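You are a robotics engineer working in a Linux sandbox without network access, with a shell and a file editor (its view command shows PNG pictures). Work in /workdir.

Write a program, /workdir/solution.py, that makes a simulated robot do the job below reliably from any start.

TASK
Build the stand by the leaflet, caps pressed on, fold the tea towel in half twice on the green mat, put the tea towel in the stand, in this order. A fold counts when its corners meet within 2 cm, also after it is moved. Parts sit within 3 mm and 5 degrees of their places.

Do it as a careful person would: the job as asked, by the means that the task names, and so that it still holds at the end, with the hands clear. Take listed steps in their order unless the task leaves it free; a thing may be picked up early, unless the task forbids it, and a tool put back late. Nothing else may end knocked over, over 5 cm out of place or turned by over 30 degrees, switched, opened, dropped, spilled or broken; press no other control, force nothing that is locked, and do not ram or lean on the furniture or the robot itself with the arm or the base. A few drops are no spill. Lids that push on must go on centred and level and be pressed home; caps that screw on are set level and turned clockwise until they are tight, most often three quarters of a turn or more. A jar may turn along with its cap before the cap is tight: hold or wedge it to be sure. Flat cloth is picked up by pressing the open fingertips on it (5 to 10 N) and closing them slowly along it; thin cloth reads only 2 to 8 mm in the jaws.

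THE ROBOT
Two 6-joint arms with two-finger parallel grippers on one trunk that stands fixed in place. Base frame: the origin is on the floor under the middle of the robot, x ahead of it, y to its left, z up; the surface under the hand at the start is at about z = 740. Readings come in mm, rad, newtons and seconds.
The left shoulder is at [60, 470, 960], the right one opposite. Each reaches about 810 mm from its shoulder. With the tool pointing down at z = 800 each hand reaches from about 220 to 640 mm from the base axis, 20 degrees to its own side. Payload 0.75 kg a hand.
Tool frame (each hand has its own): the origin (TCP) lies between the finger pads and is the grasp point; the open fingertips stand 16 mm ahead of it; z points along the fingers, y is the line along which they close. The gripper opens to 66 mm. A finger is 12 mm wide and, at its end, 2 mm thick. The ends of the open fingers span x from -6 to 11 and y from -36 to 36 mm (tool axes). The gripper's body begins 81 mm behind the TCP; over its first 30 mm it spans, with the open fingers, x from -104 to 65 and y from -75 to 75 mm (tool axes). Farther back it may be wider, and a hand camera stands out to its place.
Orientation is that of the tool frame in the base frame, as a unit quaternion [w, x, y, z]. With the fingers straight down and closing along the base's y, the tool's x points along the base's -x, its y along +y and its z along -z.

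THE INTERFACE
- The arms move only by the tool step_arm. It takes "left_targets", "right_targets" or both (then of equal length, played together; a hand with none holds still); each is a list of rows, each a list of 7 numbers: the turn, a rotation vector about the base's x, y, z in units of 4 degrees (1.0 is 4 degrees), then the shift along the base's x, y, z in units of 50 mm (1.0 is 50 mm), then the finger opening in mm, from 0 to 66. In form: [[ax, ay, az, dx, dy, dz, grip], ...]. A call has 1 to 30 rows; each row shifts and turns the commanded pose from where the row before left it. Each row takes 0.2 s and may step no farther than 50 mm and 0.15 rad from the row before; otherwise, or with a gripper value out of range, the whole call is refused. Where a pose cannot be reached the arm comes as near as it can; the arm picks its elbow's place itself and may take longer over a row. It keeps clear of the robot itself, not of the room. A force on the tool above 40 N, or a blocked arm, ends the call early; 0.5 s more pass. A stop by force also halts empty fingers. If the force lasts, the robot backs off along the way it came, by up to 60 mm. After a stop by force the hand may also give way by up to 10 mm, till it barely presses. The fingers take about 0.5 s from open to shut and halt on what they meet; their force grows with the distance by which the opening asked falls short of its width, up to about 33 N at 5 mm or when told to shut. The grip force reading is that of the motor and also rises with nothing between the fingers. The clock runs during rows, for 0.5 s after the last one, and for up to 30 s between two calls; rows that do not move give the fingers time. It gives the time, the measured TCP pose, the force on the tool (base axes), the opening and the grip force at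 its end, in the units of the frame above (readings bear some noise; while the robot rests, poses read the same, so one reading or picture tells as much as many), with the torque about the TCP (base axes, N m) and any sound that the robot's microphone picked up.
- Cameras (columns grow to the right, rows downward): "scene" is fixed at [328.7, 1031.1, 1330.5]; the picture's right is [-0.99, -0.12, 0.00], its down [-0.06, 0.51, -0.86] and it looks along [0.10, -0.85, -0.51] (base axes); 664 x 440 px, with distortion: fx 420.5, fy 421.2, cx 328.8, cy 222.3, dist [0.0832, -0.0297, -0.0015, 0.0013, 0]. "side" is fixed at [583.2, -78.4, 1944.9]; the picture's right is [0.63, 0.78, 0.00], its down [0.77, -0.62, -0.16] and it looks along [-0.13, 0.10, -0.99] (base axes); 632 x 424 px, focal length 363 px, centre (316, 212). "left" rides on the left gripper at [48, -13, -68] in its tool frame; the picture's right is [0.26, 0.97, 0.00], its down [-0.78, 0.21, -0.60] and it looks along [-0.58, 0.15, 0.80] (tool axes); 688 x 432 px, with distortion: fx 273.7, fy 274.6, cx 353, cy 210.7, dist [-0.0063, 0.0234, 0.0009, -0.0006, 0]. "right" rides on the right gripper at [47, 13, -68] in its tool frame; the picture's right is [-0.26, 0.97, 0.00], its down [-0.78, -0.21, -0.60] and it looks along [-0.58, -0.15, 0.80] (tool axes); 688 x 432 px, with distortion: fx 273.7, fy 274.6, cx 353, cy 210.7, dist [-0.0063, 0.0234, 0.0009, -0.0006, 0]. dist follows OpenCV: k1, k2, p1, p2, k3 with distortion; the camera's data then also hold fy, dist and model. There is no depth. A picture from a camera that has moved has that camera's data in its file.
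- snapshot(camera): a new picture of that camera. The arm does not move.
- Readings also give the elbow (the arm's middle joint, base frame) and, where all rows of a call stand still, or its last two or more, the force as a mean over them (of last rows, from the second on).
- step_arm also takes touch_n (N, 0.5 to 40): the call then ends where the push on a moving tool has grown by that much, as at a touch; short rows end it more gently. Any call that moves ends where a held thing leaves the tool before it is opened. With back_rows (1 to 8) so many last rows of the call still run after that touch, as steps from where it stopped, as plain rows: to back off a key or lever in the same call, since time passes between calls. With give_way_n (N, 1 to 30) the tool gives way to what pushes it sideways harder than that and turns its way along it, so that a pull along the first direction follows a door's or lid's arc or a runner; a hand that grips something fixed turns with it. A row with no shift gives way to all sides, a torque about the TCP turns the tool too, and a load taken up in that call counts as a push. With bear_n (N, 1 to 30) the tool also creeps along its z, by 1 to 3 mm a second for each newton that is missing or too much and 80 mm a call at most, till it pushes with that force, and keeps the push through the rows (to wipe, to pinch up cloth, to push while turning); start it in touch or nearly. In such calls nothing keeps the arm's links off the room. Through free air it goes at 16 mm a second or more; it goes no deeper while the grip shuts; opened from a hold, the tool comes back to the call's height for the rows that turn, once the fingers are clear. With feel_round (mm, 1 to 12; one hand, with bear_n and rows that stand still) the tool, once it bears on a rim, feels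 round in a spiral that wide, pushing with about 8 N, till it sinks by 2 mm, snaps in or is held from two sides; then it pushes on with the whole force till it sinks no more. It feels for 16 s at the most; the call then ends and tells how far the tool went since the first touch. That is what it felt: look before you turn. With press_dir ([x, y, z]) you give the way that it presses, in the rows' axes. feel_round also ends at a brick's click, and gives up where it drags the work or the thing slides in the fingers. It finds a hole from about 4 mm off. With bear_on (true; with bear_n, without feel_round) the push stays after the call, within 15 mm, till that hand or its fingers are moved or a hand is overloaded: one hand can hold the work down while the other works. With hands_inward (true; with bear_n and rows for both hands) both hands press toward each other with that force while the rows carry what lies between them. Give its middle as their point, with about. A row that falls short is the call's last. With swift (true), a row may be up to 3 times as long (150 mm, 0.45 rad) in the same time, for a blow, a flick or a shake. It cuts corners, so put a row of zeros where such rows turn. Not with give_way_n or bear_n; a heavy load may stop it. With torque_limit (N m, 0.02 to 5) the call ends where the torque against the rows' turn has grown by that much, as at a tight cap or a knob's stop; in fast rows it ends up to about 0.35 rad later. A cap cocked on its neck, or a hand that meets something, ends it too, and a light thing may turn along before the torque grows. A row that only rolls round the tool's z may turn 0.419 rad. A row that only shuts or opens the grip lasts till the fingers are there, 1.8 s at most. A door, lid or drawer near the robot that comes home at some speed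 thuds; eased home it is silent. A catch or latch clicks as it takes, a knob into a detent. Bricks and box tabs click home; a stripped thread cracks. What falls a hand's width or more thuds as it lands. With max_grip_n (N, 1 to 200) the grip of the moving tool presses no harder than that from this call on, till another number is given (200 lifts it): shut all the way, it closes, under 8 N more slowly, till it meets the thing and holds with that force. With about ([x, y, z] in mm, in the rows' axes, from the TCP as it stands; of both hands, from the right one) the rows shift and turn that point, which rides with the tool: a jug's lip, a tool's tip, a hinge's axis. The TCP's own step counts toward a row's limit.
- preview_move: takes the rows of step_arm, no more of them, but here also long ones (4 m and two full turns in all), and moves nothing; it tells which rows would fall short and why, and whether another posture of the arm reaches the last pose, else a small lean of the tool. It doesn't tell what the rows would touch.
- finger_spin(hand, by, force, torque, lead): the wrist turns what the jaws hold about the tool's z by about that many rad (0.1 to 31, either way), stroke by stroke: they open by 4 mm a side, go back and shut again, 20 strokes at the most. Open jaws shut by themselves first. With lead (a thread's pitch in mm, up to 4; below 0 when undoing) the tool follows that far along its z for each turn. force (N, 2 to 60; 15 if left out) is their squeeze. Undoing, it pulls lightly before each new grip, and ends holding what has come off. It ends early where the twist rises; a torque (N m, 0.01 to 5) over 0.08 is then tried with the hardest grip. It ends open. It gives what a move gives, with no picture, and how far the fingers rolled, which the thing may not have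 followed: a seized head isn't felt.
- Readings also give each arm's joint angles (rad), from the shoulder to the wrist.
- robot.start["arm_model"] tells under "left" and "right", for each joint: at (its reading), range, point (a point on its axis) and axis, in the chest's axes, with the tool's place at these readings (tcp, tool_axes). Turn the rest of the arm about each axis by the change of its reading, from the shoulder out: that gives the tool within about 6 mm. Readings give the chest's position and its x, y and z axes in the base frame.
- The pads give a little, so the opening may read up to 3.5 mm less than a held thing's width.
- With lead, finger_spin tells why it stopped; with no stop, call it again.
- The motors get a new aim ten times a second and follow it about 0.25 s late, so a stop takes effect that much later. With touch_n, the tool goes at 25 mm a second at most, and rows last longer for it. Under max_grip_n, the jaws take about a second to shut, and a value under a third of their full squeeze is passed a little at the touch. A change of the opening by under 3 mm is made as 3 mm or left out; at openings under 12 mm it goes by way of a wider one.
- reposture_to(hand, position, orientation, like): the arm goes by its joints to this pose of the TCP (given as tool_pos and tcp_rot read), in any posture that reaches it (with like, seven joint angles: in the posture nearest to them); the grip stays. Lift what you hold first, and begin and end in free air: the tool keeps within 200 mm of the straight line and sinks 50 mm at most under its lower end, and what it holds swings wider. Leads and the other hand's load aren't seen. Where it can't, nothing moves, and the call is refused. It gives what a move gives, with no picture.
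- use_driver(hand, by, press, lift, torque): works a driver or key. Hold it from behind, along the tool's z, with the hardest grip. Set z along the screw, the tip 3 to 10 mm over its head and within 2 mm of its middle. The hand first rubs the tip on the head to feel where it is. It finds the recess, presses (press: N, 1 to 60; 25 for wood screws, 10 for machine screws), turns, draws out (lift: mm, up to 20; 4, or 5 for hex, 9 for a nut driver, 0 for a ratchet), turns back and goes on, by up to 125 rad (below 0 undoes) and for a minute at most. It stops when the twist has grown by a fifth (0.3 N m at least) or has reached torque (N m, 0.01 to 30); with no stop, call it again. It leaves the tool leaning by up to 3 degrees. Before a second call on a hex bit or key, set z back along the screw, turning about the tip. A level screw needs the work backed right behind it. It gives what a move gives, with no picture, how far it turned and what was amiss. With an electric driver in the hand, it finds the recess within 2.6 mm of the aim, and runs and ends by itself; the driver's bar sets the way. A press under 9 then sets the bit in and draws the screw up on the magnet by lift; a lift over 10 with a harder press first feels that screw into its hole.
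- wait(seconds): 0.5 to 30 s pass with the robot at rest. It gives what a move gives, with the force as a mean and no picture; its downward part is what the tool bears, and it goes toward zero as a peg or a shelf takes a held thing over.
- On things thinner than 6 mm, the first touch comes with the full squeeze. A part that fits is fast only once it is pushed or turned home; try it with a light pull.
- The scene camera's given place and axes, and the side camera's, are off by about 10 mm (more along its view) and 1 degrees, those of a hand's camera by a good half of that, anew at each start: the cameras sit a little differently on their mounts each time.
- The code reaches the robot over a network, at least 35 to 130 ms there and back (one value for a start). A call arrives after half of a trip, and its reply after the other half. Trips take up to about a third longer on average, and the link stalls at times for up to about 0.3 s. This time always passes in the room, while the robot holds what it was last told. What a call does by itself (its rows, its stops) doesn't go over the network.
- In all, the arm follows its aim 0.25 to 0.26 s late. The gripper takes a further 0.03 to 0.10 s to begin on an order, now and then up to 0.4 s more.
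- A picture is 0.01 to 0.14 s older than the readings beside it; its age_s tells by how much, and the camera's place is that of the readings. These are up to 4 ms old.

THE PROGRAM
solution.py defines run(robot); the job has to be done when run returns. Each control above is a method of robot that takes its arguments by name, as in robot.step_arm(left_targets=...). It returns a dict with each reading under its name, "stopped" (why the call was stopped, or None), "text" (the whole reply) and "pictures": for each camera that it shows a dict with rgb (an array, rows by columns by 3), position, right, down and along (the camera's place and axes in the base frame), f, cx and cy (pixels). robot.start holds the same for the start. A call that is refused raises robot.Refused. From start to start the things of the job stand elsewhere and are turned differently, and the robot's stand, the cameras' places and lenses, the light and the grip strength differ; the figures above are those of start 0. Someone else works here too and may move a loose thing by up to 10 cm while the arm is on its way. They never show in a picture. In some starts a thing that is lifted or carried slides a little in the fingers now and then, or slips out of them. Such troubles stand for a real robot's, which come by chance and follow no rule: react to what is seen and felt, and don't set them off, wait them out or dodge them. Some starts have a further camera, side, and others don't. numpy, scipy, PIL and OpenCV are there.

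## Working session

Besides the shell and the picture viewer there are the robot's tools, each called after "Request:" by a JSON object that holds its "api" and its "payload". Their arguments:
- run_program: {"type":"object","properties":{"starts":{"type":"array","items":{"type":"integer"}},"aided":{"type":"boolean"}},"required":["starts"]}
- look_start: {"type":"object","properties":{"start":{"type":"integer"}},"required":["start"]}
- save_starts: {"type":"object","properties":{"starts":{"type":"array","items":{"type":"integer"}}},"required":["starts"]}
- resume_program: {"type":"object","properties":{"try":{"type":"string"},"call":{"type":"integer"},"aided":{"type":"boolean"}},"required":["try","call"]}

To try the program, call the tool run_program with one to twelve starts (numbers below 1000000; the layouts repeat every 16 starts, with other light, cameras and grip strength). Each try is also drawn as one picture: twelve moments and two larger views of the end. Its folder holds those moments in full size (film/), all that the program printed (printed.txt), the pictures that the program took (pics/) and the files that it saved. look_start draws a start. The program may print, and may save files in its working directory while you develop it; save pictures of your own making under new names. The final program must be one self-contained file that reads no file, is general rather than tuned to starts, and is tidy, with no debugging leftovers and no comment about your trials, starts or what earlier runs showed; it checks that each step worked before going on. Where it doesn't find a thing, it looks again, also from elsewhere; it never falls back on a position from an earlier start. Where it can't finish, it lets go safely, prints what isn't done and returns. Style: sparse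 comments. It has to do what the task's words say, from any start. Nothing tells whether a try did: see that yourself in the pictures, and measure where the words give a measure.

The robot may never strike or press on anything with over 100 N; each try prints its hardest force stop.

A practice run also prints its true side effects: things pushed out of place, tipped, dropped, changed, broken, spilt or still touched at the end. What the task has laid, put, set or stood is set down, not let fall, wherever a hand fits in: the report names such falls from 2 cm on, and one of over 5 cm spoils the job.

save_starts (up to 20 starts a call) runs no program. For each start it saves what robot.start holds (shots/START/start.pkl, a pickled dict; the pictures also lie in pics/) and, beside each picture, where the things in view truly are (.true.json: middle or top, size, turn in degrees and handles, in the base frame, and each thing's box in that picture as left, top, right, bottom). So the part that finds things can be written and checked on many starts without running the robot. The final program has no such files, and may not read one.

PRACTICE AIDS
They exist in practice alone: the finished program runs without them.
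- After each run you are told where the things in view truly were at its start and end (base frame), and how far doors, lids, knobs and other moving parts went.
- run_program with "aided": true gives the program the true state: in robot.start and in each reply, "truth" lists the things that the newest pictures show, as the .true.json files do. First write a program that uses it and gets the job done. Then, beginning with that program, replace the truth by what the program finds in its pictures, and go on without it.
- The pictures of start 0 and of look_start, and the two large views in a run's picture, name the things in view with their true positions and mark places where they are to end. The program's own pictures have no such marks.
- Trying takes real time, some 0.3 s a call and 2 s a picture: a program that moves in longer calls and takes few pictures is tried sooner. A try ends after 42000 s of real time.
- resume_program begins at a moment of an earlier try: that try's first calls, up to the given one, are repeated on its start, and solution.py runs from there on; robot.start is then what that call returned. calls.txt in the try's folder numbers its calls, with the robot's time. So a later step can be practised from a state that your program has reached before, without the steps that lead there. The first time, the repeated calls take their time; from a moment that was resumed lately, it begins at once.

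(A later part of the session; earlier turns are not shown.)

```bash
cd /workdir && wc -l src/*.py && cat src/g_build.py
```

```text
   116 src/a_geom.py
   312 src/b_arm.py
   215 src/c_shot.py
   129 src/d_fit.py
   347 src/e_find.py
   138 src/f_hand.py
   445 src/g_build.py
   419 src/h_towel.py
    45 src/i_run.py
  2166 total


# ---------------------------------------------------------------- building the stand

MIDDLE = np.array([430.0, 0.0, CLOTH])
ACROSS = rz(np.pi / 2)
LEAFLET = [(LONG, frame([0, -DOWEL_Y, 0])), (LONG, frame([0, DOWEL_Y, 0])),
           (SHORT, frame([DOWEL_X, 0, 11], ACROSS)), (SHORT, frame([-DOWEL_X, 0, 11], ACROSS)),
           (LONG, frame([0, -DOWEL_Y, 22])), (LONG, frame([0, DOWEL_Y, 22])),
           (SHORT, frame([DOWEL_X, 0, 33], ACROSS)), (SHORT, frame([-DOWEL_X, 0, 33], ACROSS)),
           (BOARD, frame([DOWEL_X, 0, 44], ACROSS))]
CAP_SEATS = np.array([[-DOWEL_X, y, SLATS_TOP + CAP_HEIGHT / 2] for y in (-DOWEL_Y, DOWEL_Y)])
CARRY = {'left': TABLE + 50, 'right': BASE + WOOD_TOP + 22}
LEFT_VIEWS = ((300, 420, 5), (410, 330, 5), (520, 430, 5), (640, 350, 12), (750, 400, 25))
RIGHT_VIEWS = ((330, -430, 5), (500, -380, 5))
LEFT_SIDE, RIGHT_SIDE, BOTH_SIDES = ((200, 60), (900, 780)), ((180, -780), (820, -100)), ((180, -780), (900, 780))
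PECKS = np.array([[0, 0, 0], [0, 0, 0], [0, 2, 0], [0, -2, 0], [-2, 0, 0], [2, 0, 0]])


def spine(bar, pose):
    return apply(pose, np.linspace(*bar.holes, 40)[2:-2])


class Builder(Hands):
    """Puts the stand together. The left hand passes the parts to the right one by laying them on the mat."""

    def __init__(self, robot):
        super().__init__(robot)
        self.mat = self.swap = self.stand = self.board = None
        self.slats, self.caps, self.built, self.capped = [], [], [], []
        self.troubled, self.misses = False, 0
        self.trials = []  #dev

    def prepare(self):
        shots = []
        for arm in self.arms:
            self.resync(arm, tool_pose(arm.shoulder + [260, 0, 40], 0))
        for arm in self.arms:
            for pose in calibration_poses(arm, MIDDLE):
                self.move(arm, pose)
                shots.append(self.shoot(arm, 'cal'))
            self.rest(arm)
        if calibrate(self.arms, shots, MIDDLE) > 1:
            raise Trouble('the hand cameras could not be calibrated')
        self.mat = find_mat(shots)
        self.swap = np.array([self.mat[0, 3] - 154, 0.3 * self.mat[1, 3], TABLE])

    def survey(self, arm, views):
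        return [self.look(arm, np.array([x, y, TRAY]), 0, 370, 10, tilt, 'survey') for x, y, tilt in views]

    def survey_parts(self):
        """Finds the loose slats and caps; after a trouble they may lie anywhere."""
        shots, region = self.survey(self.left, LEFT_VIEWS), BOTH_SIDES if self.troubled else LEFT_SIDE
        for arm, views in zip(self.arms, ((), RIGHT_VIEWS)) if self.troubled else ():
            shots += self.survey(arm, [(x, arm.side * 130, 8) for x in (600, 450, 300)] + list(views))
            self.rest(arm)
        fitted = [apply(spot, points) for bar, spot in self.built for points in bar.shape.corners]
        shots = [shot.without(fitted + [seat + points for seat in CAP_SEATS for points in CAP], self.stand) for shot in shots]
        self.slats, self.caps = find_slats(shots, *region), find_caps(shots, *region)
        say('SLATS', *['%s(%d,%d,%d)%.2f' % (bar.name[0], *pose[:3, 3], merit) for bar, pose, merit in self.slats], np.array(self.caps).ravel())  #dev

    def nearer_arm(self, spot):
        return self.left if spot[1] > -20 else self.right

    def survey_stand(self):
        shots = self.survey(self.right, RIGHT_VIEWS)
        pose, reds = find_stand(shots, self.mat, SLAT_HEIGHT * (len(self.built) // 2), *RIGHT_SIDE)
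        if reds < 0.3:
            raise Trouble('the base of the stand was not found')
        self.stand = pose
        return shots

    def stand_shape(self):
        corners = [apply(spot, block) for bar, spot in self.built for block in bar.shape.blocks]
        return stand_shape([(pair.min(0), pair.max(0)) for pair in corners] + [(seat - 11, seat + 11) for seat in self.capped])

    def measure_stand(self, bar=None, held=None):
        """Brings the stand's pose up to date from two close views."""
        for _ in range(2):
            ahead = bearing(self.stand[:, 0])
            shots = [self.look(self.right, apply(self.stand, spot), ahead + turn, 270, 12, tilt, 'stand')
                     for spot, turn, tilt in (([-100, 60, 0], -0.2, 16), ([100, -60, 0], 1.5, 18))]
            if bar:
                shots = [shot.without(bar.shape.corners, shot.tool @ held) for shot in shots]
            shape = self.stand_shape()
            pose = search(shape, self.stand, shots, np.array([6, 6, 0, 0, 0, 2]))
            pose, support = fit(shape, pose, shots, np.array([3, 3, 1, 0.1, 0.1, 1]))
            say('STAND', pose[:3, 3], float(deg(bearing(pose[:, 0]))), support, 'moved', (inverse(self.stand) @ pose)[:3, 3], deg(turn_of(inverse(self.stand) @ pose)))  #dev
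            keep('stand', self.calls, pose, len(self.built))  #dev
            if support > 0.6:
                self.stand = pose
                return shots
            self.survey_stand()
        raise Trouble('the stand was not found')

    def check_stand(self, bar, held):
        """One more look at the stand, with the hand turned as it is for a long slat."""
        shot = self.look(self.right, apply(self.stand, [-100, 60, 0]), bearing(self.stand[:, 0]) - 0.2, 230, 12, 16, 'check')
        shot = shot.without(bar.shape.corners, shot.tool @ held)
        pose, support = fit(self.stand_shape(), self.stand, [shot], np.array([1, 1, 0.1, 0.05, 0.05, 0.3]))
        say('   check', support, (inverse(self.stand) @ pose)[:3, 3])  #dev
        if support < 0.5 or norm((pose - self.stand)[:2, 3]) > 2:
            self.measure_stand(bar, held)
        elif bar is LONG:
            self.stand = pose

    def measure(self, arm, bar, guess):
        """The pose of the bar that lies nearest to guess."""
        for _ in range(3):
            centre, shots = apply(guess, [0, 0, SLAT_HEIGHT]), []
            for distance, tilt in ((190, 9), (250, 20)):
                shots.append(self.look(arm, centre, handy(arm, centre, bearing(guess[:, 1])), distance, tilt=tilt, tag='bar'))
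                if bar is BOARD:
                    found = [find_board(shots[-1], guess)]
                else:
                    found = [slat[1:] for slat in find_slats(shots, centre[:2] - 220, centre[:2] + 220) if slat[0] is bar]
                found = [option for option in found if norm(option[0][:2, 3] - centre[:2]) < 130]
                pose, merit = min(found or [(guess, 0)], key=lambda option: norm(option[0][:2, 3] - centre[:2]))
                say('BAR', bar.name, pose[:3, 3], float(deg(bearing(pose[:, 0]))), float(merit), len(found))  #dev
                if merit > (0.55 if bar is BOARD else 0.7):
                    break
            if merit < 0.45:
                break
            if norm(pose[:2, 3] - centre[:2]) < 20:
                return pose
            guess = pose
        raise Trouble(f'a {bar.name} is not where it was')

    def take(self, arm, bar, pose):
        """Grips a bar in its middle; returns its pose in the hand."""
        tips = apply(pose, [0, 0, SIGN_TOP - 22 if bar is BOARD else 3.5])
        grip = tool_pose(tips + TIP * UP, handy(arm, tips, bearing(pose[:, 0])))
        grip = leaned(arm, grip, tips, margin=0.03)
        grip = raised(grip, 6 * np.abs(grip[2, :2]).sum())
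        width = self.grasp(arm, grip, 22 if bar is BOARD else 32)
        say('TAKE', arm.name, bar.name, width, (inverse(arm.pose) @ pose)[:3, 3], deg(np.arcsin(grip[2, :2])))  #dev
        if abs(width - (7 if bar is BOARD else 17)) > 2.5:
            self.let_go(arm)
            raise Trouble(f'the {arm.name} hand missed a {bar.name}')
        return squared(inverse(arm.pose) @ pose)

    def put(self, arm, held, pose, height, *by_way_of):
        """Sets the held thing down at pose, carrying it at the given height."""
        tool = pose @ inverse(held)
        self.travel(arm, *by_way_of, raised(tool, height - pose[2, 3]), raised(tool, 20), height=height + (tool - pose)[2, 3])
        self.lower(arm, tool)
        self.let_go(arm)

    def lay_on_swap(self, arm, held):
        pose = frame(self.swap, rz(np.sign(held[0, 0]) * arm.side * np.pi / 2))
        self.put(arm, held, pose, CARRY[arm.name])
        return pose

    def park_board(self):
        """Takes the price board out between the dowels to a bare spot of the table."""
        arm, shots = self.right, self.survey_stand()
        pose = self.measure(arm, BOARD, self.stand @ frame(axes=ACROSS) if self.board is None else self.board)
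        footprint = [[x, y, 0] for x in range(-120, 121, 10) for y in (-20, 0, 20)]
        spots = [raised(self.stand @ frame([x, y, 0]), TABLE - BASE) for x, y in ((0, -190), (40, -190), (80, -190), (0, -170))]
        spot = max(spots, key=lambda spot: min(share_of(WOOD, apply(spot, footprint), shots), 0.95))
        held = self.take(arm, BOARD, pose)
        spot = spot if held[0, 0] < 0 else spot @ HALF_TURN
        between = np.abs(apply(inverse(self.stand) @ pose, BOARD.holes)[:, 0]).max() < 70
        height = BASE + 12 if between else CARRY[arm.name]
        try:
            self.put(arm, held, spot, height, frame(at_height(spot[:3, 3], height + held[2, 3]), arm.goal[:3, :3]))
        finally:
            level = BASE if apply(inverse(self.stand), arm.goal[:3, 3])[1] > -113 else TABLE
            self.board = frame(at_height(arm.goal[:3, 3], level), rz(bearing((arm.goal @ held)[:, 0])))
        self.measure_stand()

    def bring_near(self, arm, bar, pose):
        """Drags a slat that lies beyond a good grip toward the robot, as far as the table is bare."""
        centre = apply(pose, [0, 0, SLAT_HEIGHT])
        heading = arm.natural_heading(centre)
        heading += wrap(bearing(pose[:, 1]) - heading, np.pi)
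        ahead = toward(heading)
        shot = self.look(arm, centre - 125 * ahead, heading, 260, 4, 4, 'lane')
        lanes = [spine(bar, shifted(pose, -step * ahead - SLAT_HEIGHT * UP)) for step in range(25, 130, 5)]
        by = -max(10 + 5 * np.cumprod([share_of(WOOD, lane, [shot]) > 0.9 for lane in lanes]).sum(), 20) * ahead
        say('DRAG', centre, by)  #dev
        self.drag(arm, centre + 2 * ahead, centre + 2 * ahead + by, heading)
        return shifted(pose, by)

    def pass_slat(self, bar):
        """Lays a slat of that kind where the right hand takes it: a stray one first, else the nearest."""
        if not any(slat[0] is bar for slat in self.slats):
            self.survey_parts()
        ranks = {k: (merit < 0.75, pose[1, 3] > 130, norm(pose[:2, 3] - self.left.shoulder[:2]))
                 for k, (kind, pose, merit) in enumerate(self.slats) if kind is bar}
        if not ranks:
            raise Trouble(f'no {bar.name} was found')
        pose = self.slats.pop(min(ranks, key=ranks.get))[1]
        if norm(pose[:2, 3] - self.swap[:2]) < 30:
            return pose
        arm = self.nearer_arm(pose[:3, 3])
        pose = self.measure(arm, bar, pose)
        for _ in range(3):
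            grip = leaned(arm, tool_pose(pose[:3, 3] + TIP * UP, bearing(pose[:, 0])), pose[:3, 3], margin=0.03)
            if abs(grip[2, 1]) < np.sin(rad(13)):
                break
            pose = self.measure(arm, bar, self.bring_near(arm, bar, pose))
        pose = self.lay_on_swap(arm, self.take(arm, bar, pose))
        self.rest(arm)
        return pose

    def take_to_mount(self, bar, guess):
        """The right hand takes a bar; returns its exact pose in the hand and a picture of it there."""
        arm = self.right
        pose = self.measure(arm, bar, guess)
        if pose[:3, 0] @ guess[:3, 0] < 0:
            pose = pose @ HALF_TURN
        held = self.take(arm, bar, pose)
        shot = self.shoot(arm, 'ref')
        pose, support = fit(bar.shape, shot.tool @ held, [shot], np.array([0.01, 1, 0.1, 0.1, 0.1, 0.5]))
        held = inverse(shot.tool) @ pose
        say('HELD', held[:3, 3], float(deg(wrap(bearing(held[:, 0]), np.pi))), deg(held[2, :2]), support)  #dev
        if support < 0.3 and bar is not BOARD:
            raise Trouble(f'a {bar.name} does not lie in the hand as it should')
        return held, shot

    def wiggle(self, arm, held, depth, bias):
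        """Sinks by depth while the ends of the held bar wander, so that each hole passes over its dowel."""
        start, rows = arm.goal, []
        for k in range(1, 41):
            wrist = frame(-HAND * UP, spin(held[:3, 1] * rad(0.65) * np.sin(np.pi * k / 10))) @ frame(HAND * UP)
            swing = held @ frame(axes=rz(rad(1.3) * np.sin(np.pi * k / 4))) @ inverse(held)
            rows.append(arm.reading_for(raised(start, -depth * k / 40) @ wrist @ swing) + bias)
        arm.goal = raised(start, -depth)
        return self.send({arm: rows})

    def mount(self, bar, spot, held, before):
        """Threads the held bar on its dowels, the taller one first, and lowers it; False if it is still in the hand."""
        arm, ends = self.right, bar.holes * [1, 1, 0]
        tool = self.stand @ spot @ inverse(held)
        if bar is not BOARD and tool[:3, 0] @ toward(handy(arm, tool[:3, 3], heading_of(tool))) > 0:
            spot = spot @ HALF_TURN
        tops = np.where(apply(spot, ends)[:, 0] > 0, WOOD_TOP, RED_TOP)

        def pivot(tag):
            return pivot_in_hand(before, self.shoot(arm, tag), bar, held)

        def heights(angle):
            return apply(inverse(self.stand) @ arm.pose @ pivoted(held, angle), ends)[:, 2]

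        self.check_stand(bar, held)
        place = self.stand @ shifted(spot, PECKS[self.misses % len(PECKS)])
        aim = raised(place, tops.max() - spot[2, 3]) @ inverse(held)
        self.travel(arm, raised(aim, 20), height=aim[2, 3] + 20)
        bias, (angle, doubt) = self.home_in(arm, raised(aim, 6), within=0.55), pivot('hover')
        seat = raised(arm.goal, (place @ inverse(held) - arm.goal)[2, 3])
        at = (apply(inverse(self.stand) @ arm.pose @ held, ends) - apply(spot, ends))[:, :2].ravel()  #dev
        if abs(angle) > doubt:
            say('SLID')  #dev
            self.move(arm, raised(aim, 30))
            return False
        for top in np.unique(tops)[::-1]:
            stopped = self.wiggle(arm, held, heights(angle)[tops == top].max() - top + 6, bias)
            if not stopped and heights(angle).min() > top - 4.5 and bar is not LONG:
                self.press(arm, [6, 10], aim[2, 3] - 4)
            angle, _ = pivot('engaged')
            say('PECK', bar.name, self.misses, heights(angle) - tops, float(deg(angle)), at, (apply(inverse(self.stand) @ arm.pose @ held, ends) - apply(spot, ends))[:, :2].ravel(), arm.force)  #dev
            if stopped or heights(angle)[tops == top].max() > top - 2:
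                self.misses += 1
                self.move(arm, raised(arm.goal, aim[2, 3] + 35 - arm.goal[2, 3]), speed=60)
                if arm.force[2] > -5.5 or abs(pivot('lifted')[0]) < rad(6):
                    return False
                self.move(arm, raised(aim, -6), speed=60)
                break
        else:
            self.sink(arm, [raised(seat, -2)], bias, 3.0)
            if heights(angle).mean() > spot[2, 3] + 2:
                self.press(arm, [6, 10], seat[2, 3] + 1)
        say('SEAT', heights(0) - spot[2, 3], arm.force, (inverse(self.stand @ spot) @ arm.pose @ held)[:3, 3])  #dev
        seated = heights(0).mean() < spot[2, 3] + 4
        if bar is BOARD and not seated:
            self.misses += 1
            self.move(arm, raised(arm.goal, aim[2, 3] + 35 - arm.goal[2, 3]), speed=60)
            return False
        self.let_go(arm)
        if not seated:
            raise Trouble(f'a {bar.name} sticks on its dowels')
        return True

    def add(self, count):
        """Puts on the part that the leaflet has after so many others."""
        bar, spot = LEAFLET[count]
        if len(self.built) == count:
            self.misses = 0
            guess = self.board if bar is BOARD else self.pass_slat(bar)
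            for _ in range(10):
                held, before = self.take_to_mount(bar, guess)
                if self.mount(bar, spot, held, before):
                    break
                if bar is BOARD:
                    self.put(self.right, held, self.right.taken @ held, CARRY['right'])
                else:
                    guess = self.lay_on_swap(self.right, held)
                self.measure_stand()
            else:
                raise Trouble(f'a {bar.name} does not go on its dowels')
            self.built.append((bar, spot))
        share = share_of(bar.colour, spine(bar, self.stand @ spot), self.measure_stand())
        say('BUILT', len(self.built), float(share), 'call', self.calls)  #dev
        if share < 0.3:
            self.built.pop()
            raise Trouble(f'a {bar.name} is not in its place')

    def measure_cap(self, arm, spot):
        for _ in range(3):
            heading = arm.natural_heading(spot)
            shots = [self.look(arm, spot, heading, 160, 14, 12, 'cap')]
            found = find_caps(shots, spot[:2] - 130, spot[:2] + 130)
            if not found:
                break
            aimed, spot = spot, min(found, key=lambda cap: norm(cap - spot))
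            if norm(aimed - spot) < 25:
                shots.append(self.look(arm, spot, heading - arm.side * 0.5, 190, 14, 38, 'cap'))
                pose, overlap = cap_pose(shots, spot)
                say('CAP', pose[:3, 3], pose[:3, 2], overlap)  #dev
                if overlap > 0.8:
                    return pose
        raise Trouble('a cap is not where it was')

    def take_cap(self, arm, pose, grip):
        width = self.grasp(arm, grip, 38)
        say('TAKE cap', width, (inverse(arm.pose) @ pose)[:3, 3], deg(np.arcsin(grip[2, :2])))  #dev
        if not 19 < width < 25:
            self.let_go(arm)
            raise Trouble(f'the {arm.name} hand missed a cap')
        held = inverse(arm.pose) @ pose
        held[1, 3] = 0
        return held

    def take_upright_cap(self, arm, pose):
        tips = pose[:3, 3] - 4.5 * UP
        grip = leaned(arm, tool_pose(tips + TIP * UP, arm.natural_heading(tips)), pose[:3, 3] + 3 * UP, margin=0.03)
        return self.take_cap(arm, frame(pose[:3, 3], rz(heading_of(grip))), grip)

    def turn_cap(self, arm, pose):
        """Takes a cap that is not upright with the hand leaning one way and sets it down leaning the other."""
        centre, head = pose[:3, 3], pose[:3, 2]
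        heading = bearing(head) if head[2] > -0.9 else arm.natural_heading(centre)
        way = np.sign(toward(heading) @ toward(handy(arm, centre, heading)))
        grip = tool_pose(centre, handy(arm, centre, heading), -way * rad(33))
        grip = leaned(arm, shifted(grip, -9 * grip[:3, 2]), centre, margin=0.03)
        held = self.take_cap(arm, pose, grip)
        tool = tool_pose(self.swap, -arm.side * np.pi / 2, way * rad(35))
        place = frame(self.swap + [0, arm.side * 100 * (way < 0), 13], (tool @ held)[:3, :3])
        say('TURN', place[:3, 2])  #dev
        self.put(arm, held, place, TABLE + 55)
        return place[:3, 3]

    def pass_cap(self):
        """Stands a cap where the right hand takes it."""
        if not self.caps:
            self.survey_parts()
        if not self.caps:
            raise Trouble('no cap was found')
        self.caps.sort(key=lambda spot: (spot[1] > 130, norm(spot - self.left.shoulder)))
        spot = self.caps.pop(0)
        arm = self.nearer_arm(spot)
        for _ in range(4):
            pose = self.measure_cap(arm, spot)
            if pose[2, 2] > 0.9:
                break
            spot = self.turn_cap(arm, pose)
        else:
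            raise Trouble('a cap does not stand upright')
        if norm(pose[:2, 3] - self.swap[:2]) > 35:
            held = self.take_upright_cap(arm, pose)
            pose = frame(self.swap + CAP_HEIGHT / 2 * UP, rz(arm.natural_heading(self.swap)))
            self.put(arm, held, pose, CARRY[arm.name] + 5)
        self.rest(arm)
        return pose[:3, 3]

    def over_dowel(self, seat, held):
        """The tool's pose in which the held cap stands on top of that seat's dowel."""
        arm = self.right
        for again in (False, True):
            if again:
                self.measure_stand()
            top = apply(self.stand, at_height(seat, RED_TOP))
            heading = arm.natural_heading(top)
            shot = self.look(arm, top, heading, 125, 14, 10, 'stub')
            stub, overlap = match(STUB, frame(top), [shot], [red_near(shot, top - 5 * UP, 12)], [2, 2, 0, 0])
            if overlap > 0.7:
                break
        cap = shot.tool @ held
        seen, covers = match(CAP, cap, [shot], [red_near(shot, cap[:3, 3], 15)], [1, 1, 0, 0])
        say('STUB', stub[:3, 3] - top, overlap, 'in hand', (inverse(cap) @ seen)[:3, 3], covers)  #dev
        if overlap < 0.7 or covers < 0.8 or norm((seen - cap)[:3, 3]) > 1.6:
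            raise Trouble('a cap or its dowel is not where it was')
        return frame(stub[:3, 3] + CAP_HEIGHT / 2 * UP, rz(heading - arm.side * CAMERA_TURN)) @ inverse(held)

    def set_cap(self, seat):
        """Fetches a cap and starts it on its dowel. It is only let go once it has sunk."""
        arm = self.right
        held = self.take_upright_cap(arm, self.measure_cap(arm, self.pass_cap()))
        for _ in range(4):
            aim = self.over_dowel(seat, held) @ frame(PECKS[-self.misses % len(PECKS)] / 2)
            self.move(arm, raised(aim, 22))
            bias = self.home_in(arm, raised(aim, 4), within=0.3)
            self.sink(arm, [raised(arm.goal, -4)], bias, 1.0)
            say('   touch', (arm.pose - aim)[:3, 3], arm.force)  #dev
            self.press(arm, [3, 5, 7, 9, *range(11, min(12 + self.misses, 20), 2)], aim[2, 3] - 6)
            say('CAPSUNK', self.misses, (arm.pose - aim)[:3, 3])  #dev
            if arm.pose[2, 3] < aim[2, 3] - 3:
                self.press(arm, [13, 16], aim[2, 3] - 7)
                self.press(arm, [2], 0)
                self.let_go(arm)
                return
            self.misses += 1
            self.move(arm, raised(arm.goal, 30), speed=60)
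        raise Trouble('a cap does not go on its dowel')

    def cap_on(self, seat):
        """The middle of the cap on that seat's dowel, if there is one."""
        try:
            centre = self.measure_cap(self.right, apply(self.stand, seat))[:3, 3]
        except Trouble:
            return None
        say('CAPPED', centre - apply(self.stand, seat))  #dev
        return centre if norm(centre - apply(self.stand, seat)) < 18 else None

    def add_cap(self, seat):
        arm, self.misses = self.right, self.misses * self.troubled
        if not self.troubled or self.cap_on(seat) is None:
            self.set_cap(seat)
        centre = self.cap_on(seat)
        if centre is None:
            raise Trouble('a cap did not stay on its dowel')
        above = tool_pose(centre + (CAP_HEIGHT / 2 + TIP) * UP, arm.natural_heading(centre))
        self.travel(arm, raised(above, 40), raised(above, 14), opening=0)
        self.settle(arm, within=1.5, tries=3)
        self.move(arm, above, speed=30)
        self.press(arm, [5, 12, 20, 26, 30], 0)
        proud = apply(inverse(self.stand) @ arm.pose, TIP * UP)[2] - SLATS_TOP - CAP_HEIGHT
        say('PROUD', proud)  #dev
        self.move(arm, raised(arm.pose, 40), speed=60)
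        self.jaws(arm, OPEN)
        if proud > 2:
            raise Trouble('a cap is not home')
        self.capped.append(seat)
        self.measure_stand()
```

```bash
cd /workdir && cat src/f_hand.py src/i_run.py
```

```text
# ---------------------------------------------------------------- looking, taking and setting down

CAMERA_TURN = rad(14.5)
CLEAR = TABLE + 145


def leaned(arm, pose, pivot=None, margin=0.1):
    """The pose, leaned away from the shoulder about pivot just enough to be in reach."""
    pivot = pose[:3, 3] if pivot is None else pivot
    axis = toward(arm.natural_heading(pivot) - np.pi / 2)
    for angle in rad(np.arange(0, 60, 2.0)):
        option = frame(pivot, spin(axis * angle)) @ shifted(pose, -pivot)
        if arm.margin(option) > margin or arm.ik(option)[4] < JOINT_LOW[4] + margin:
            return option
    return pose


def view_pose(arm, target, heading, distance, slant=9.0, tilt=0.0):
    """The camera faces heading and sees target slant degrees below its picture's top, tilt degrees off the vertical."""
    pose = tool_pose(target, heading - arm.side * CAMERA_TURN)
    sight = rz(heading) @ ry(np.pi - rad(slant)) @ UP
    pose = shifted(pose, -distance * sight - pose[:3, :3] @ arm.mount[:3, 3])
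    pose = frame(target, spin(toward(heading - np.pi / 2) * rad(tilt - slant))) @ shifted(pose, -target)
    return leaned(arm, pose, target, 0.15)


def tip_pose(point, heading, pitch=0.0):
    """The tool with the lowest corner of its fingertips at point."""
    pose = tool_pose(point, heading, pitch)
    return shifted(pose, -pose[:3, :3] @ [8 * np.tanh(pitch * 8), 0, TIP])


def least_pitch(arm, point, heading, margin=0.12):
    for pitch in rad(np.arange(0, 41, 2.5)):
        if arm.margin(tip_pose(point, heading, pitch)) > margin:
            break
    return pitch


def handy(arm, point, heading):
    """heading or its opposite, whichever suits the wrist; it is biased toward the middle of the table."""
    best = arm.natural_heading(point) - 0.25 * arm.side
    return best + wrap(heading - best, np.pi)


class Hands(Rig):
    """Moves that serve every kind of part."""

    def travel(self, arm, *poses, height=CLEAR, opening=None):
        """Goes to the first pose over the given height, and on through the others."""
        start, end = arm.goal, poses[0]
        over = [leaned(arm, raised(pose, height - pose[2, 3]), margin=0.0) for pose in (start, end) if pose[2, 3] < height - 1]
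        if opening is not None and start[2, 3] < height - 1:
            self.move(arm, over.pop(0))
        arm.grip = arm.grip if opening is None else opening
        self.move(arm, *over, *poses)

    def rest(self, arm):
        self.travel(arm, tool_pose(arm.shoulder + [280, 0, 20], 0))

    def look(self, arm, target, heading, distance, slant=9.0, tilt=9.0, tag=''):
        self.travel(arm, view_pose(arm, target, heading, distance, slant, tilt), opening=OPEN if arm.grip else None)
        return self.shoot(arm, tag)

    def grasp(self, arm, pose, opening):
        """Comes down along the fingers and shuts them; returns the width held."""
        back = -pose[:3, 2]
        self.travel(arm, shifted(pose, 45 * back), shifted(pose, 22 * back), opening=opening)
        self.settle(arm, within=2.5, tries=2)
        self.lower(arm, pose)
        arm.taken = pose
        return self.jaws(arm, 0)

    def lower(self, arm, pose):
        """Comes down to pose, the last of the way by the readings."""
        self.move(arm, raised(pose, 5), speed=50)
        for _ in range(2):
            left = arm.pose[2, 3] - pose[2, 3]
            if left > 1.2:
                self.sink(arm, [raised(arm.goal, -min(left - 0.3, 7))], arm.aim - arm.reading_for(arm.goal), 4.0)

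    def let_go(self, arm, by=14.0):
        self.jaws(arm, min(arm.opening + by, OPEN))
        arm.taken = None
        self.move(arm, leaned(arm, shifted(arm.goal, -30 * arm.goal[:3, 2]), margin=0.0), speed=100)

    def free_hands(self):
        """Puts back what the hands hold and takes them out of the way."""
        for arm in sorted(self.arms, key=lambda arm: arm.taken is not None):
            if arm.taken is not None and self.jaws(arm, 0) > 4:
                self.travel(arm, raised(arm.taken, 20))
                self.lower(arm, arm.taken)
            elif arm.grip < 1 < arm.opening:
                self.lay_down(arm)
            if arm.grip < 1:
                self.let_go(arm)
            self.rest(arm)

    def lay_down(self, arm):
        """Lowers held cloth until the fingertips are at the table or touch something, and opens wide."""
        with contextlib.suppress(Trouble):
            self.follow({arm: [leaned(arm, raised(arm.goal, TABLE + TIP + 10 - arm.goal[2, 3]))]}, 40, touch_n=12)
        self.let_go(arm, OPEN)

    def sink(self, arm, poses, bias, step):
        """Goes through poses in short rows, with the offset of the aim that home_in has found."""
        rows = []
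        for a, b in zip([arm.goal] + poses, poses):
            count = int(norm((b - a)[:3, 3]) / step) + 1
            rows += [arm.reading_for(blend(a, b, (k + 1) / count)) + bias for k in range(count)]
        arm.goal = poses[-1]
        return self.send({arm: rows + rows[-1:]})

    def press(self, arm, forces, floor):
        """Pushes straight down with each force in turn, following what gives way until the tool is down to floor."""
        bias = arm.aim - arm.reading_for(arm.goal)
        for force in forces:
            arm.goal = frame(at_height(arm.goal[:3, 3], arm.pose[2, 3]), arm.goal[:3, :3])
            if arm.goal[2, 3] < floor:
                break
            q = arm.reading_for(arm.goal)
            aim = q + bias + GIVE * arm.torques(q, -force * UP)
            stopped = self.send({arm: [(arm.aim + aim) / 2, aim, aim]})
            say('   press', force, (arm.pose - arm.goal)[:3, 3], deg(turn_of(arm.pose @ inverse(arm.goal))), arm.force)  #dev
            if stopped:
                break

    def drag(self, arm, start, end, heading):
        """Presses the open fingertips on a spot and pulls it along."""
        pitch = max(least_pitch(arm, spot, heading) for spot in (start, end))
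        start, end = tip_pose(start, heading, pitch), tip_pose(end, heading, pitch)
        self.travel(arm, raised(start, 40), raised(start, 12), opening=OPEN)
        self.settle(arm, within=2)
        self.move(arm, raised(start, -3), speed=30)
        self.move_together({arm: [raised(end, -3)]}, speed=40, pressing=True)
        self.move(arm, raised(end, 50), speed=100)


# ---------------------------------------------------------------- the whole job

class Job(Folder):
    def steps(self):
        steps = [('calibrating the hands', self.prepare), ('making room', self.make_room), ('clearing the base', self.park_board)]
        steps += [(f'part {count + 1} of the stand', functools.partial(self.add, count)) for count in range(len(LEAFLET))]
        steps += [(f'cap {count + 1}', functools.partial(self.add_cap, seat)) for count, seat in enumerate(CAP_SEATS)]
        return steps + [('the first fold', self.fold_lengthwise), ('the second fold', self.fold_across),
                        ('smoothing the hem', self.smooth), ('matching the corners', self.match_corners),
                        ('putting the towel in the stand', self.stow), ('laying it flat there', self.tidy)]

    def make_room(self):
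        self.survey_stand()
        self.free_towel()
        self.square_towel(22)
        self.free_hands()

    def attempt(self, step):
        """Runs a step; returns what went wrong, if anything did."""
        try:
            step()
        except (Trouble, self.robot.Refused) as trouble:
            say('TROUBLE', self.calls, trouble, '|', *[f.name for f in traceback.extract_tb(trouble.__traceback__)[1:]]); peek(self, 'trouble')  #dev
            return trouble
        return None

    def work(self, steps):
        for done, (name, step) in enumerate(steps):
            for self.troubled in (False, True, True, True):
                trouble = self.attempt(step)
                if trouble is None:
                    break
                self.slats, self.caps = [], []
                self.attempt(self.free_hands)
            else:
                print(f'Stopped at {name}: {trouble}. Not done: {", ".join(name for name, _ in steps[done:])}.')
                return
            checkpoint(self, name)  #dev


def run(robot):
    job = Job(robot)
    job.work(job.steps())
```

```bash
cd /workdir && cat src/b_arm.py
```

```text
# ---------------------------------------------------------------- arms

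UPPER_ARM, FOREARM, HAND = np.array([59.6, 0.0, 300.0]), 300.0, 199.8
TIP = 16.0
OPEN = 66.0
SIDEWAYS = [0, 3, 5]
JOINT_LOW = np.array([-2.0, -1.6, 0.45, -2.6, 0.15, -2.9])
JOINT_HIGH = np.array([2.0, 1.17, 2.95, 2.6, 2.1, 2.9])
FRICTION, LOAD_FRICTION = rad([0.33, 0.1, 0.38, 0.15, 0.1, 0.2]), rad([0, 0.08, 0, 0, 0, 0])
SAG = rad([0.0, 0.13, 0.085, 0.0, 0.0, 0.0])
GIVE = rad([0.25, 0.25, 0.25, 0.8, 0.6, 0.8])


class Arm:
    """Kinematics, calibration and friction state of one arm."""

    def __init__(self, name, start):
        self.name = name
        self.side = 1 if name == 'left' else -1
        self.shoulder = np.array(start['arm_model'][name]['point'][1]) + start['chest position']
        self.errors = np.zeros(16)
        self.tint = np.ones(3, np.float32)
        self.grip, self.taken = OPEN, None
        self.update(start)
        self.aim, self.steps = self.read.copy(), 0
        self.slack = np.zeros(6)
        self.goal = self.pose
        self.mount = inverse(self.fk(self.read)) @ camera_pose(start['pictures'][name])

    def update(self, reply):
        w, x, y, z = reply[self.name + '_tcp_rot']
        axes = Rotation.from_quat([x, y, z, w]).as_matrix()
        self.read = self.ik(frame(reply[self.name + '_tool_pos'], axes))
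        self.opening = reply[self.name + '_grip_width']
        self.force = np.array(reply[self.name + '_contact_force'])

    def fk(self, q):
        upper = rz(q[0]) @ ry(q[1])
        fore = upper @ ry(q[2])
        axes = fore @ rz(q[3]) @ ry(q[4]) @ rz(q[5])
        return frame(self.shoulder + upper @ UPPER_ARM + FOREARM * fore[:, 2] + HAND * axes[:, 2], axes)

    def ik(self, pose):
        wrist = pose[:3, 3] - HAND * pose[:3, 2] - self.shoulder
        upper, crook = norm(UPPER_ARM), np.arctan2(UPPER_ARM[0], UPPER_ARM[2])
        bend = np.arccos(np.clip((wrist @ wrist - upper ** 2 - FOREARM ** 2) / (2 * upper * FOREARM), -1, 1))
        waist = bearing(wrist)
        lift = (np.arctan2(norm(wrist[:2]), wrist[2]) - crook
                - np.arctan2(FOREARM * np.sin(bend), upper + FOREARM * np.cos(bend)))
        rest = (rz(waist) @ ry(lift + bend + crook)).T @ pose[:3, :3]
        return np.array([waist, lift, bend + crook, bearing(rest[:, 2]),
                         np.arccos(np.clip(rest[2, 2], -1, 1)), np.arctan2(rest[2, 1], -rest[2, 0])])

    def margin(self, pose):
        """How far the nearest joint is from its limit at this pose; below zero it is out of reach."""
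        q = self.ik(pose)
        return min((q - JOINT_LOW).min(), (JOINT_HIGH - q).min())

    @staticmethod
    def load(q):
        """Rough gravity torque on each joint, N m."""
        fore = ry(q[1] + q[2])
        hand = fore @ rz(q[3]) @ ry(q[4])
        lever = np.cross(hand[:, 2], -0.7 * UP)
        elbow = lever[1] + 4.1 * fore[0, 2]
        shoulder = elbow + 0.024 * (ry(q[1]) @ UPPER_ARM)[0]
        return np.array([0.0, shoulder, elbow, lever @ fore[:, 2], lever @ hand[:, 1], 0.0])

    def offsets(self, q, errors=None):
        errors = self.errors if errors is None else errors
        flex = np.r_[0, errors[12:16], 0] * (self.load(q) - [0, 8, 4, 0, 0, 0])
        return rad(errors[:6] + flex)

    def true_camera(self, q, errors=None):
        errors = self.errors if errors is None else errors
        mount = frame(self.mount[:3, 3] + errors[6:9], spin(rad(errors[9:12])) @ self.mount[:3, :3])
        return self.fk(q + self.offsets(q, errors)) @ mount

    @property
    def pose(self):
        return self.fk(self.read + self.offsets(self.read))

    def reading_for(self, pose):
        q = self.ik(pose)
        return q - self.offsets(q)

    def lag(self, q, slack):
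        """How far the joints rest from their aim after moving in the directions slack (-1 to 1)."""
        load = self.load(q)
        return SAG * load - slack * (FRICTION + LOAD_FRICTION * np.abs(load))

    def torques(self, q, force):
        """The joint torques, in N m, with which the fingertips exert a force."""
        tip = apply(self.fk(q), TIP * UP)
        return np.array([(apply(self.fk(q + 1e-3 * joint), TIP * UP) - tip) @ force for joint in np.eye(6)])

    def natural_heading(self, point):
        return bearing(point - self.shoulder)


def camera_pose(picture):
    axes = np.array([picture['right'], picture['down'], picture['along']], float).T
    return frame(picture['position'], Rotation.from_matrix(axes).as_matrix())


class Rig:
    """Moves the arms to true poses and takes pictures."""

    def __init__(self, robot):
        self.robot = robot
        self.left, self.right = Arm('left', robot.start), Arm('right', robot.start)
        self.arms = (self.left, self.right)
        self.clock = 0.0  #dev
        self.calls = 0  #dev
        self.truth = robot.start.get('truth')  #dev

    def note(self, reply):
        for arm in self.arms:
            arm.update(reply)
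        self.clock = reply['clock']  #dev
        self.calls += 1  #dev
        self.reply = reply  #dev
        for line in reply['text'].split('\n'):  #dev
            if 'sound' in line.lower() or 'heard' in line.lower(): say('   SOUND', self.calls, line)  #dev
        return reply

    def aim_at(self, arm, q):
        """Gives the arm an absolute aim: steps let its aim drift, and after a stop it is not known."""
        aim = arm.fk(q)
        x, y, z, w = Rotation.from_matrix(aim[:3, :3]).as_quat()
        self.note(self.robot.reposture_to(hand=arm.name, position=aim[:3, 3].tolist(), orientation=[w, x, y, z]))
        arm.aim, arm.steps = q, 0

    def resync(self, arm, pose):
        q = arm.reading_for(pose)
        arm.goal, arm.slack = pose, np.clip((q - arm.read) / rad(0.3), -1, 1)
        self.aim_at(arm, q - arm.lag(q, arm.slack))

    def send(self, aims, grips=None, **options):
        """Plays joint aims, {arm: [q, ...]}, ramping to any new grips; returns why it was stopped, if it was."""
        count, first = len(next(iter(aims.values()))), 0
        widths = {arm: np.linspace(arm.grip, (grips or {}).get(arm, arm.grip), count + 1)[1:] for arm in aims}
        while first < count:
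            rows, part = {}, slice(first, first + 30)
            for arm, path in aims.items():
                poses = [arm.fk(q) for q in [arm.aim] + path[part]]
                rows[arm.name + '_targets'] = [
                    [*(deg(turn_of(b @ inverse(a))) / 4).tolist(), *((b - a)[:3, 3] / 50).tolist(), float(width)]
                    for a, b, width in zip(poses, poses[1:], widths[arm][part])]
                arm.aim, arm.grip, arm.steps = path[part][-1], widths[arm][part][-1], arm.steps + 1
            reply = self.note(self.robot.step_arm(**rows, **options))
            keep('step', self.calls, [(a.name, a.aim.copy(), a.read.copy(), a.force, np.array(reply[a.name + '_moment']), reply.get(a.name + '_mean force'), a.slack.copy()) for a in aims])  #dev
            stopped = reply['stopped'] or ('out of reach' if 'out of reach' in reply['text'] else None)
            if stopped: say('   STOP', stopped, [l for l in reply['text'].split('\n') if 'reach' in l])  #dev
            slip = re.search(r'row (\d+).*left the tool', stopped or '')
            if slip and grips:
                # Cloth that shifts between moving jaws counts as lost.
                first += int(slip[1])
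                for arm in aims:
                    arm.grip = widths[arm][first - 1]
                    self.aim_at(arm, aims[arm][first - 1])
            elif stopped:
                for arm in aims:
                    self.resync(arm, arm.pose)
                return stopped
            else:
                first += 30
        return None

    @staticmethod
    def eased(paths, speed):
        """The places on the paths, counted in poses, of rows that ease in and out."""
        spans = np.max([[max(norm((b - a)[:3, 3]), 270 * norm(turn_of(b @ inverse(a))), 1e-3)
                         for a, b in zip(path, path[1:])] for path in paths], axis=0)
        marks, steps = np.r_[0, np.cumsum(spans)], []
        while sum(steps) < marks[-1]:
            steps.insert(0, min(0.2 * speed, 6.0 * 2 ** min(len(steps), 4)))
        if len(steps) > 3:
            steps = [steps[0] / 2] + steps
        return np.interp(np.cumsum(steps) / sum(steps) * marks[-1], marks, np.arange(len(marks)))

    def follow(self, paths, speed=180.0, pressing=False, push=None, **options):
        """Moves along {arm: [pose, ...]} together, at no speed a row to each pose.

        push is {arm: the force to exert, one for all poses or one for each}.
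        """
        paths = {arm: [arm.goal] + path for arm, path in paths.items()}
        count = len(next(iter(paths.values())))
        places = self.eased(paths.values(), speed) if speed else range(1, count)
        aims, slacks = {}, {}
        for arm, path in paths.items():
            aims[arm] = []
            last, slack = arm.reading_for(path[0]), arm.slack
            for place in places:
                k = min(int(place), count - 2)
                pose = blend(path[k], path[k + 1], place - k)
                q = arm.reading_for(pose)
                if arm.margin(pose) < min(-0.06, arm.margin(path[0]) - 0.01) or abs(q[5] - last[5]) > 1:
                    raise Trouble(f'the {arm.name} arm cannot reach {pose[:3, 3].round()}')
                torque = arm.torques(q, np.resize(push[arm], (count - 1, 3))[min(int(np.ceil(place)), count - 1) - 1]) if push else np.zeros(6)
                slack = np.clip(slack + (q - last) / rad(0.1), -1, 1)
                slack[1:3] = np.where(np.abs(torque) > 0.3, np.sign(torque), slack)[1:3]
                if pressing:
                    slack[1] = max(slack[1], 0.3)
                last = q
                aims[arm].append(q + GIVE * torque - arm.lag(q, slack))
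            slacks[arm] = slack
        aims = self.within_limits(aims)
        for arm, path in paths.items():
            arm.goal, arm.slack = path[-1], slacks[arm]
        return self.send(aims, **options)

    @staticmethod
    def within_limits(aims):
        """Splits the rows that would step too far."""
        out = {arm: [] for arm in aims}
        for row in zip(*aims.values()):
            lasts = [out[arm][-1] if out[arm] else arm.aim for arm in aims]
            pairs = [(arm.fk(a), arm.fk(b)) for arm, a, b in zip(aims, lasts, row)]
            parts = int(max(max(norm((b - a)[:3, 3]) / 47, norm(turn_of(b @ inverse(a))) / 0.143) for a, b in pairs)) + 1
            for arm, a, b in zip(aims, lasts, row):
                out[arm] += [a + (b - a) * (k + 1) / parts for k in range(parts)]
        return out

    def move(self, arm, *poses, speed=180.0):
        """A free move; a wide turn of the wrist goes the way that its joint allows."""
        if arm.steps > 10 and arm.goal[2, 3] > TABLE + 120:
            with contextlib.suppress(self.robot.Refused):
                self.aim_at(arm, arm.aim)
        path = [arm.goal]
        for pose in poses:
            start, roll = path[-1], (arm.ik(path[-1])[5], arm.ik(pose)[5])
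            if abs(roll[1] - roll[0]) > 1.5:
                for share in (0.25, 0.5, 0.75):
                    fingers = unit(start[:3, 2] + share * (pose[:3, 2] - start[:3, 2]))
                    axes = spin(np.cross(start[:3, 2], fingers)) @ start[:3, :3]
                    q = arm.ik(frame(blend(start, pose, share)[:3, 3], axes))
                    path.append(arm.fk(np.r_[q[:5], roll[0] + share * (roll[1] - roll[0])]))
            path.append(pose)
        self.move_together({arm: path[1:]}, speed)

    def move_together(self, paths, speed=180.0, **options):
        stopped = self.follow(paths, speed, **options)
        if stopped:
            raise Trouble(f'a move was stopped: {stopped}')

    def settle(self, *arms, within=1.0, tries=5):
        """Works off what friction left of the way to the goal."""
        for _ in range(tries):
            aims = {}
            for arm in arms:
                miss = arm.goal @ inverse(arm.pose)
                if max(norm((arm.goal - arm.pose)[:3, 3]), 130 * norm(turn_of(miss))) < within:
                    continue
                q = arm.reading_for(arm.goal)
                due = np.abs(q - arm.read) > within * rad([0.055, 0.055, 0.08, 0.15, 0.15, 0.2])
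                way = np.sign(q - arm.read)
                onward = due & (way * arm.slack > 0.99)
                arm.slack = np.where(due, way, arm.slack)
                aim = np.where(onward, arm.aim + q - arm.read, np.where(due, q - arm.lag(q, 0.85 * arm.slack), arm.aim))
                aims[arm] = [(arm.aim + aim) / 2, aim]
            if not aims or self.send(aims):
                break
            say('      settle', *[np.r_[(a.goal - a.pose)[:3, 3], deg(turn_of(a.goal @ inverse(a.pose)))] for a in aims])  #dev

    def home_in(self, arm, pose, within=0.35, tries=14):
        """Comes down onto pose again and again, each time with only the joints that are still off."""
        want = arm.reading_for(pose)
        out, radius = toward(want[0]), norm((pose[:3, 3] - arm.shoulder)[:2])
        away = rad([0.6, -1.2, -1.3, 0.8, 2.5, 1.0])
        lag, back = arm.lag(want, -np.sign(away)), arm.lag(want, np.sign(away))
        moving, count, still = np.ones(6, bool), np.zeros(6), arm.aim
        for attempt in range(tries):
            rows = [want + away - back] * 2 + [want + share * away - lag for share in (0.5, 0.15, 0)]
            if self.send({arm: [np.where(moving, row, still) for row in rows]}):
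                raise Trouble('the hand was stopped above the stand')
            count += moving
            lag += moving * (arm.read - arm.aim - lag) / np.minimum(count, 3)
            still = arm.aim.copy()
            still[SIDEWAYS] = (arm.read - (lag + back) / 2)[SIDEWAYS]
            miss, turn = apply(pose, TIP * UP) - apply(arm.pose, TIP * UP), turn_of(pose @ inverse(arm.pose))[2]
            allowed = within * (1 + 0.08 * attempt)
            swing = miss @ np.cross(UP, out)
            moving[0] = abs(swing) > allowed
            moving[[1, 2, 4]] = abs(miss @ out) > 1.3 * allowed or abs(miss[2]) > 2
            want[0] = arm.read[0] + moving[0] * swing / radius
            twist = turn - (want[0] - arm.read[0])
            moving[3], moving[5] = False, 130 * abs(twist) > allowed
            want[5] = arm.read[5] - twist
            say('      home', np.array([miss @ out, swing, miss[2], deg(turn)]), moving.astype(int))  #dev
            if not moving.any():
                break
        arm.goal, arm.slack = arm.pose, -np.sign(away)
        arm.slack[SIDEWAYS] = 0
        return still - arm.read

    def jaws(self, arm, opening, rows=1, **options):
        arm.grip = opening
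        self.send({arm: [arm.aim] * rows}, **options)
        return arm.opening

    def shoot(self, arm, tag=''):
        reply = self.robot.snapshot(camera=arm.name)
        picture = reply['pictures'][arm.name]
        self.truth = reply.get('truth')  #dev
        shot = Shot(picture, arm)
        say('   shot', self.calls + 1, arm.name, tag, 't', self.clock, arm.pose[:3, 3])  #dev
        self.calls += 1  #dev
        keep('shot', self.calls, tag, arm.name, {**picture, 'rgb': packed(picture['rgb']), 'tint': arm.tint}, arm.errors.copy(), arm.mount, arm.opening, self.truth)  #dev
        return shot
```

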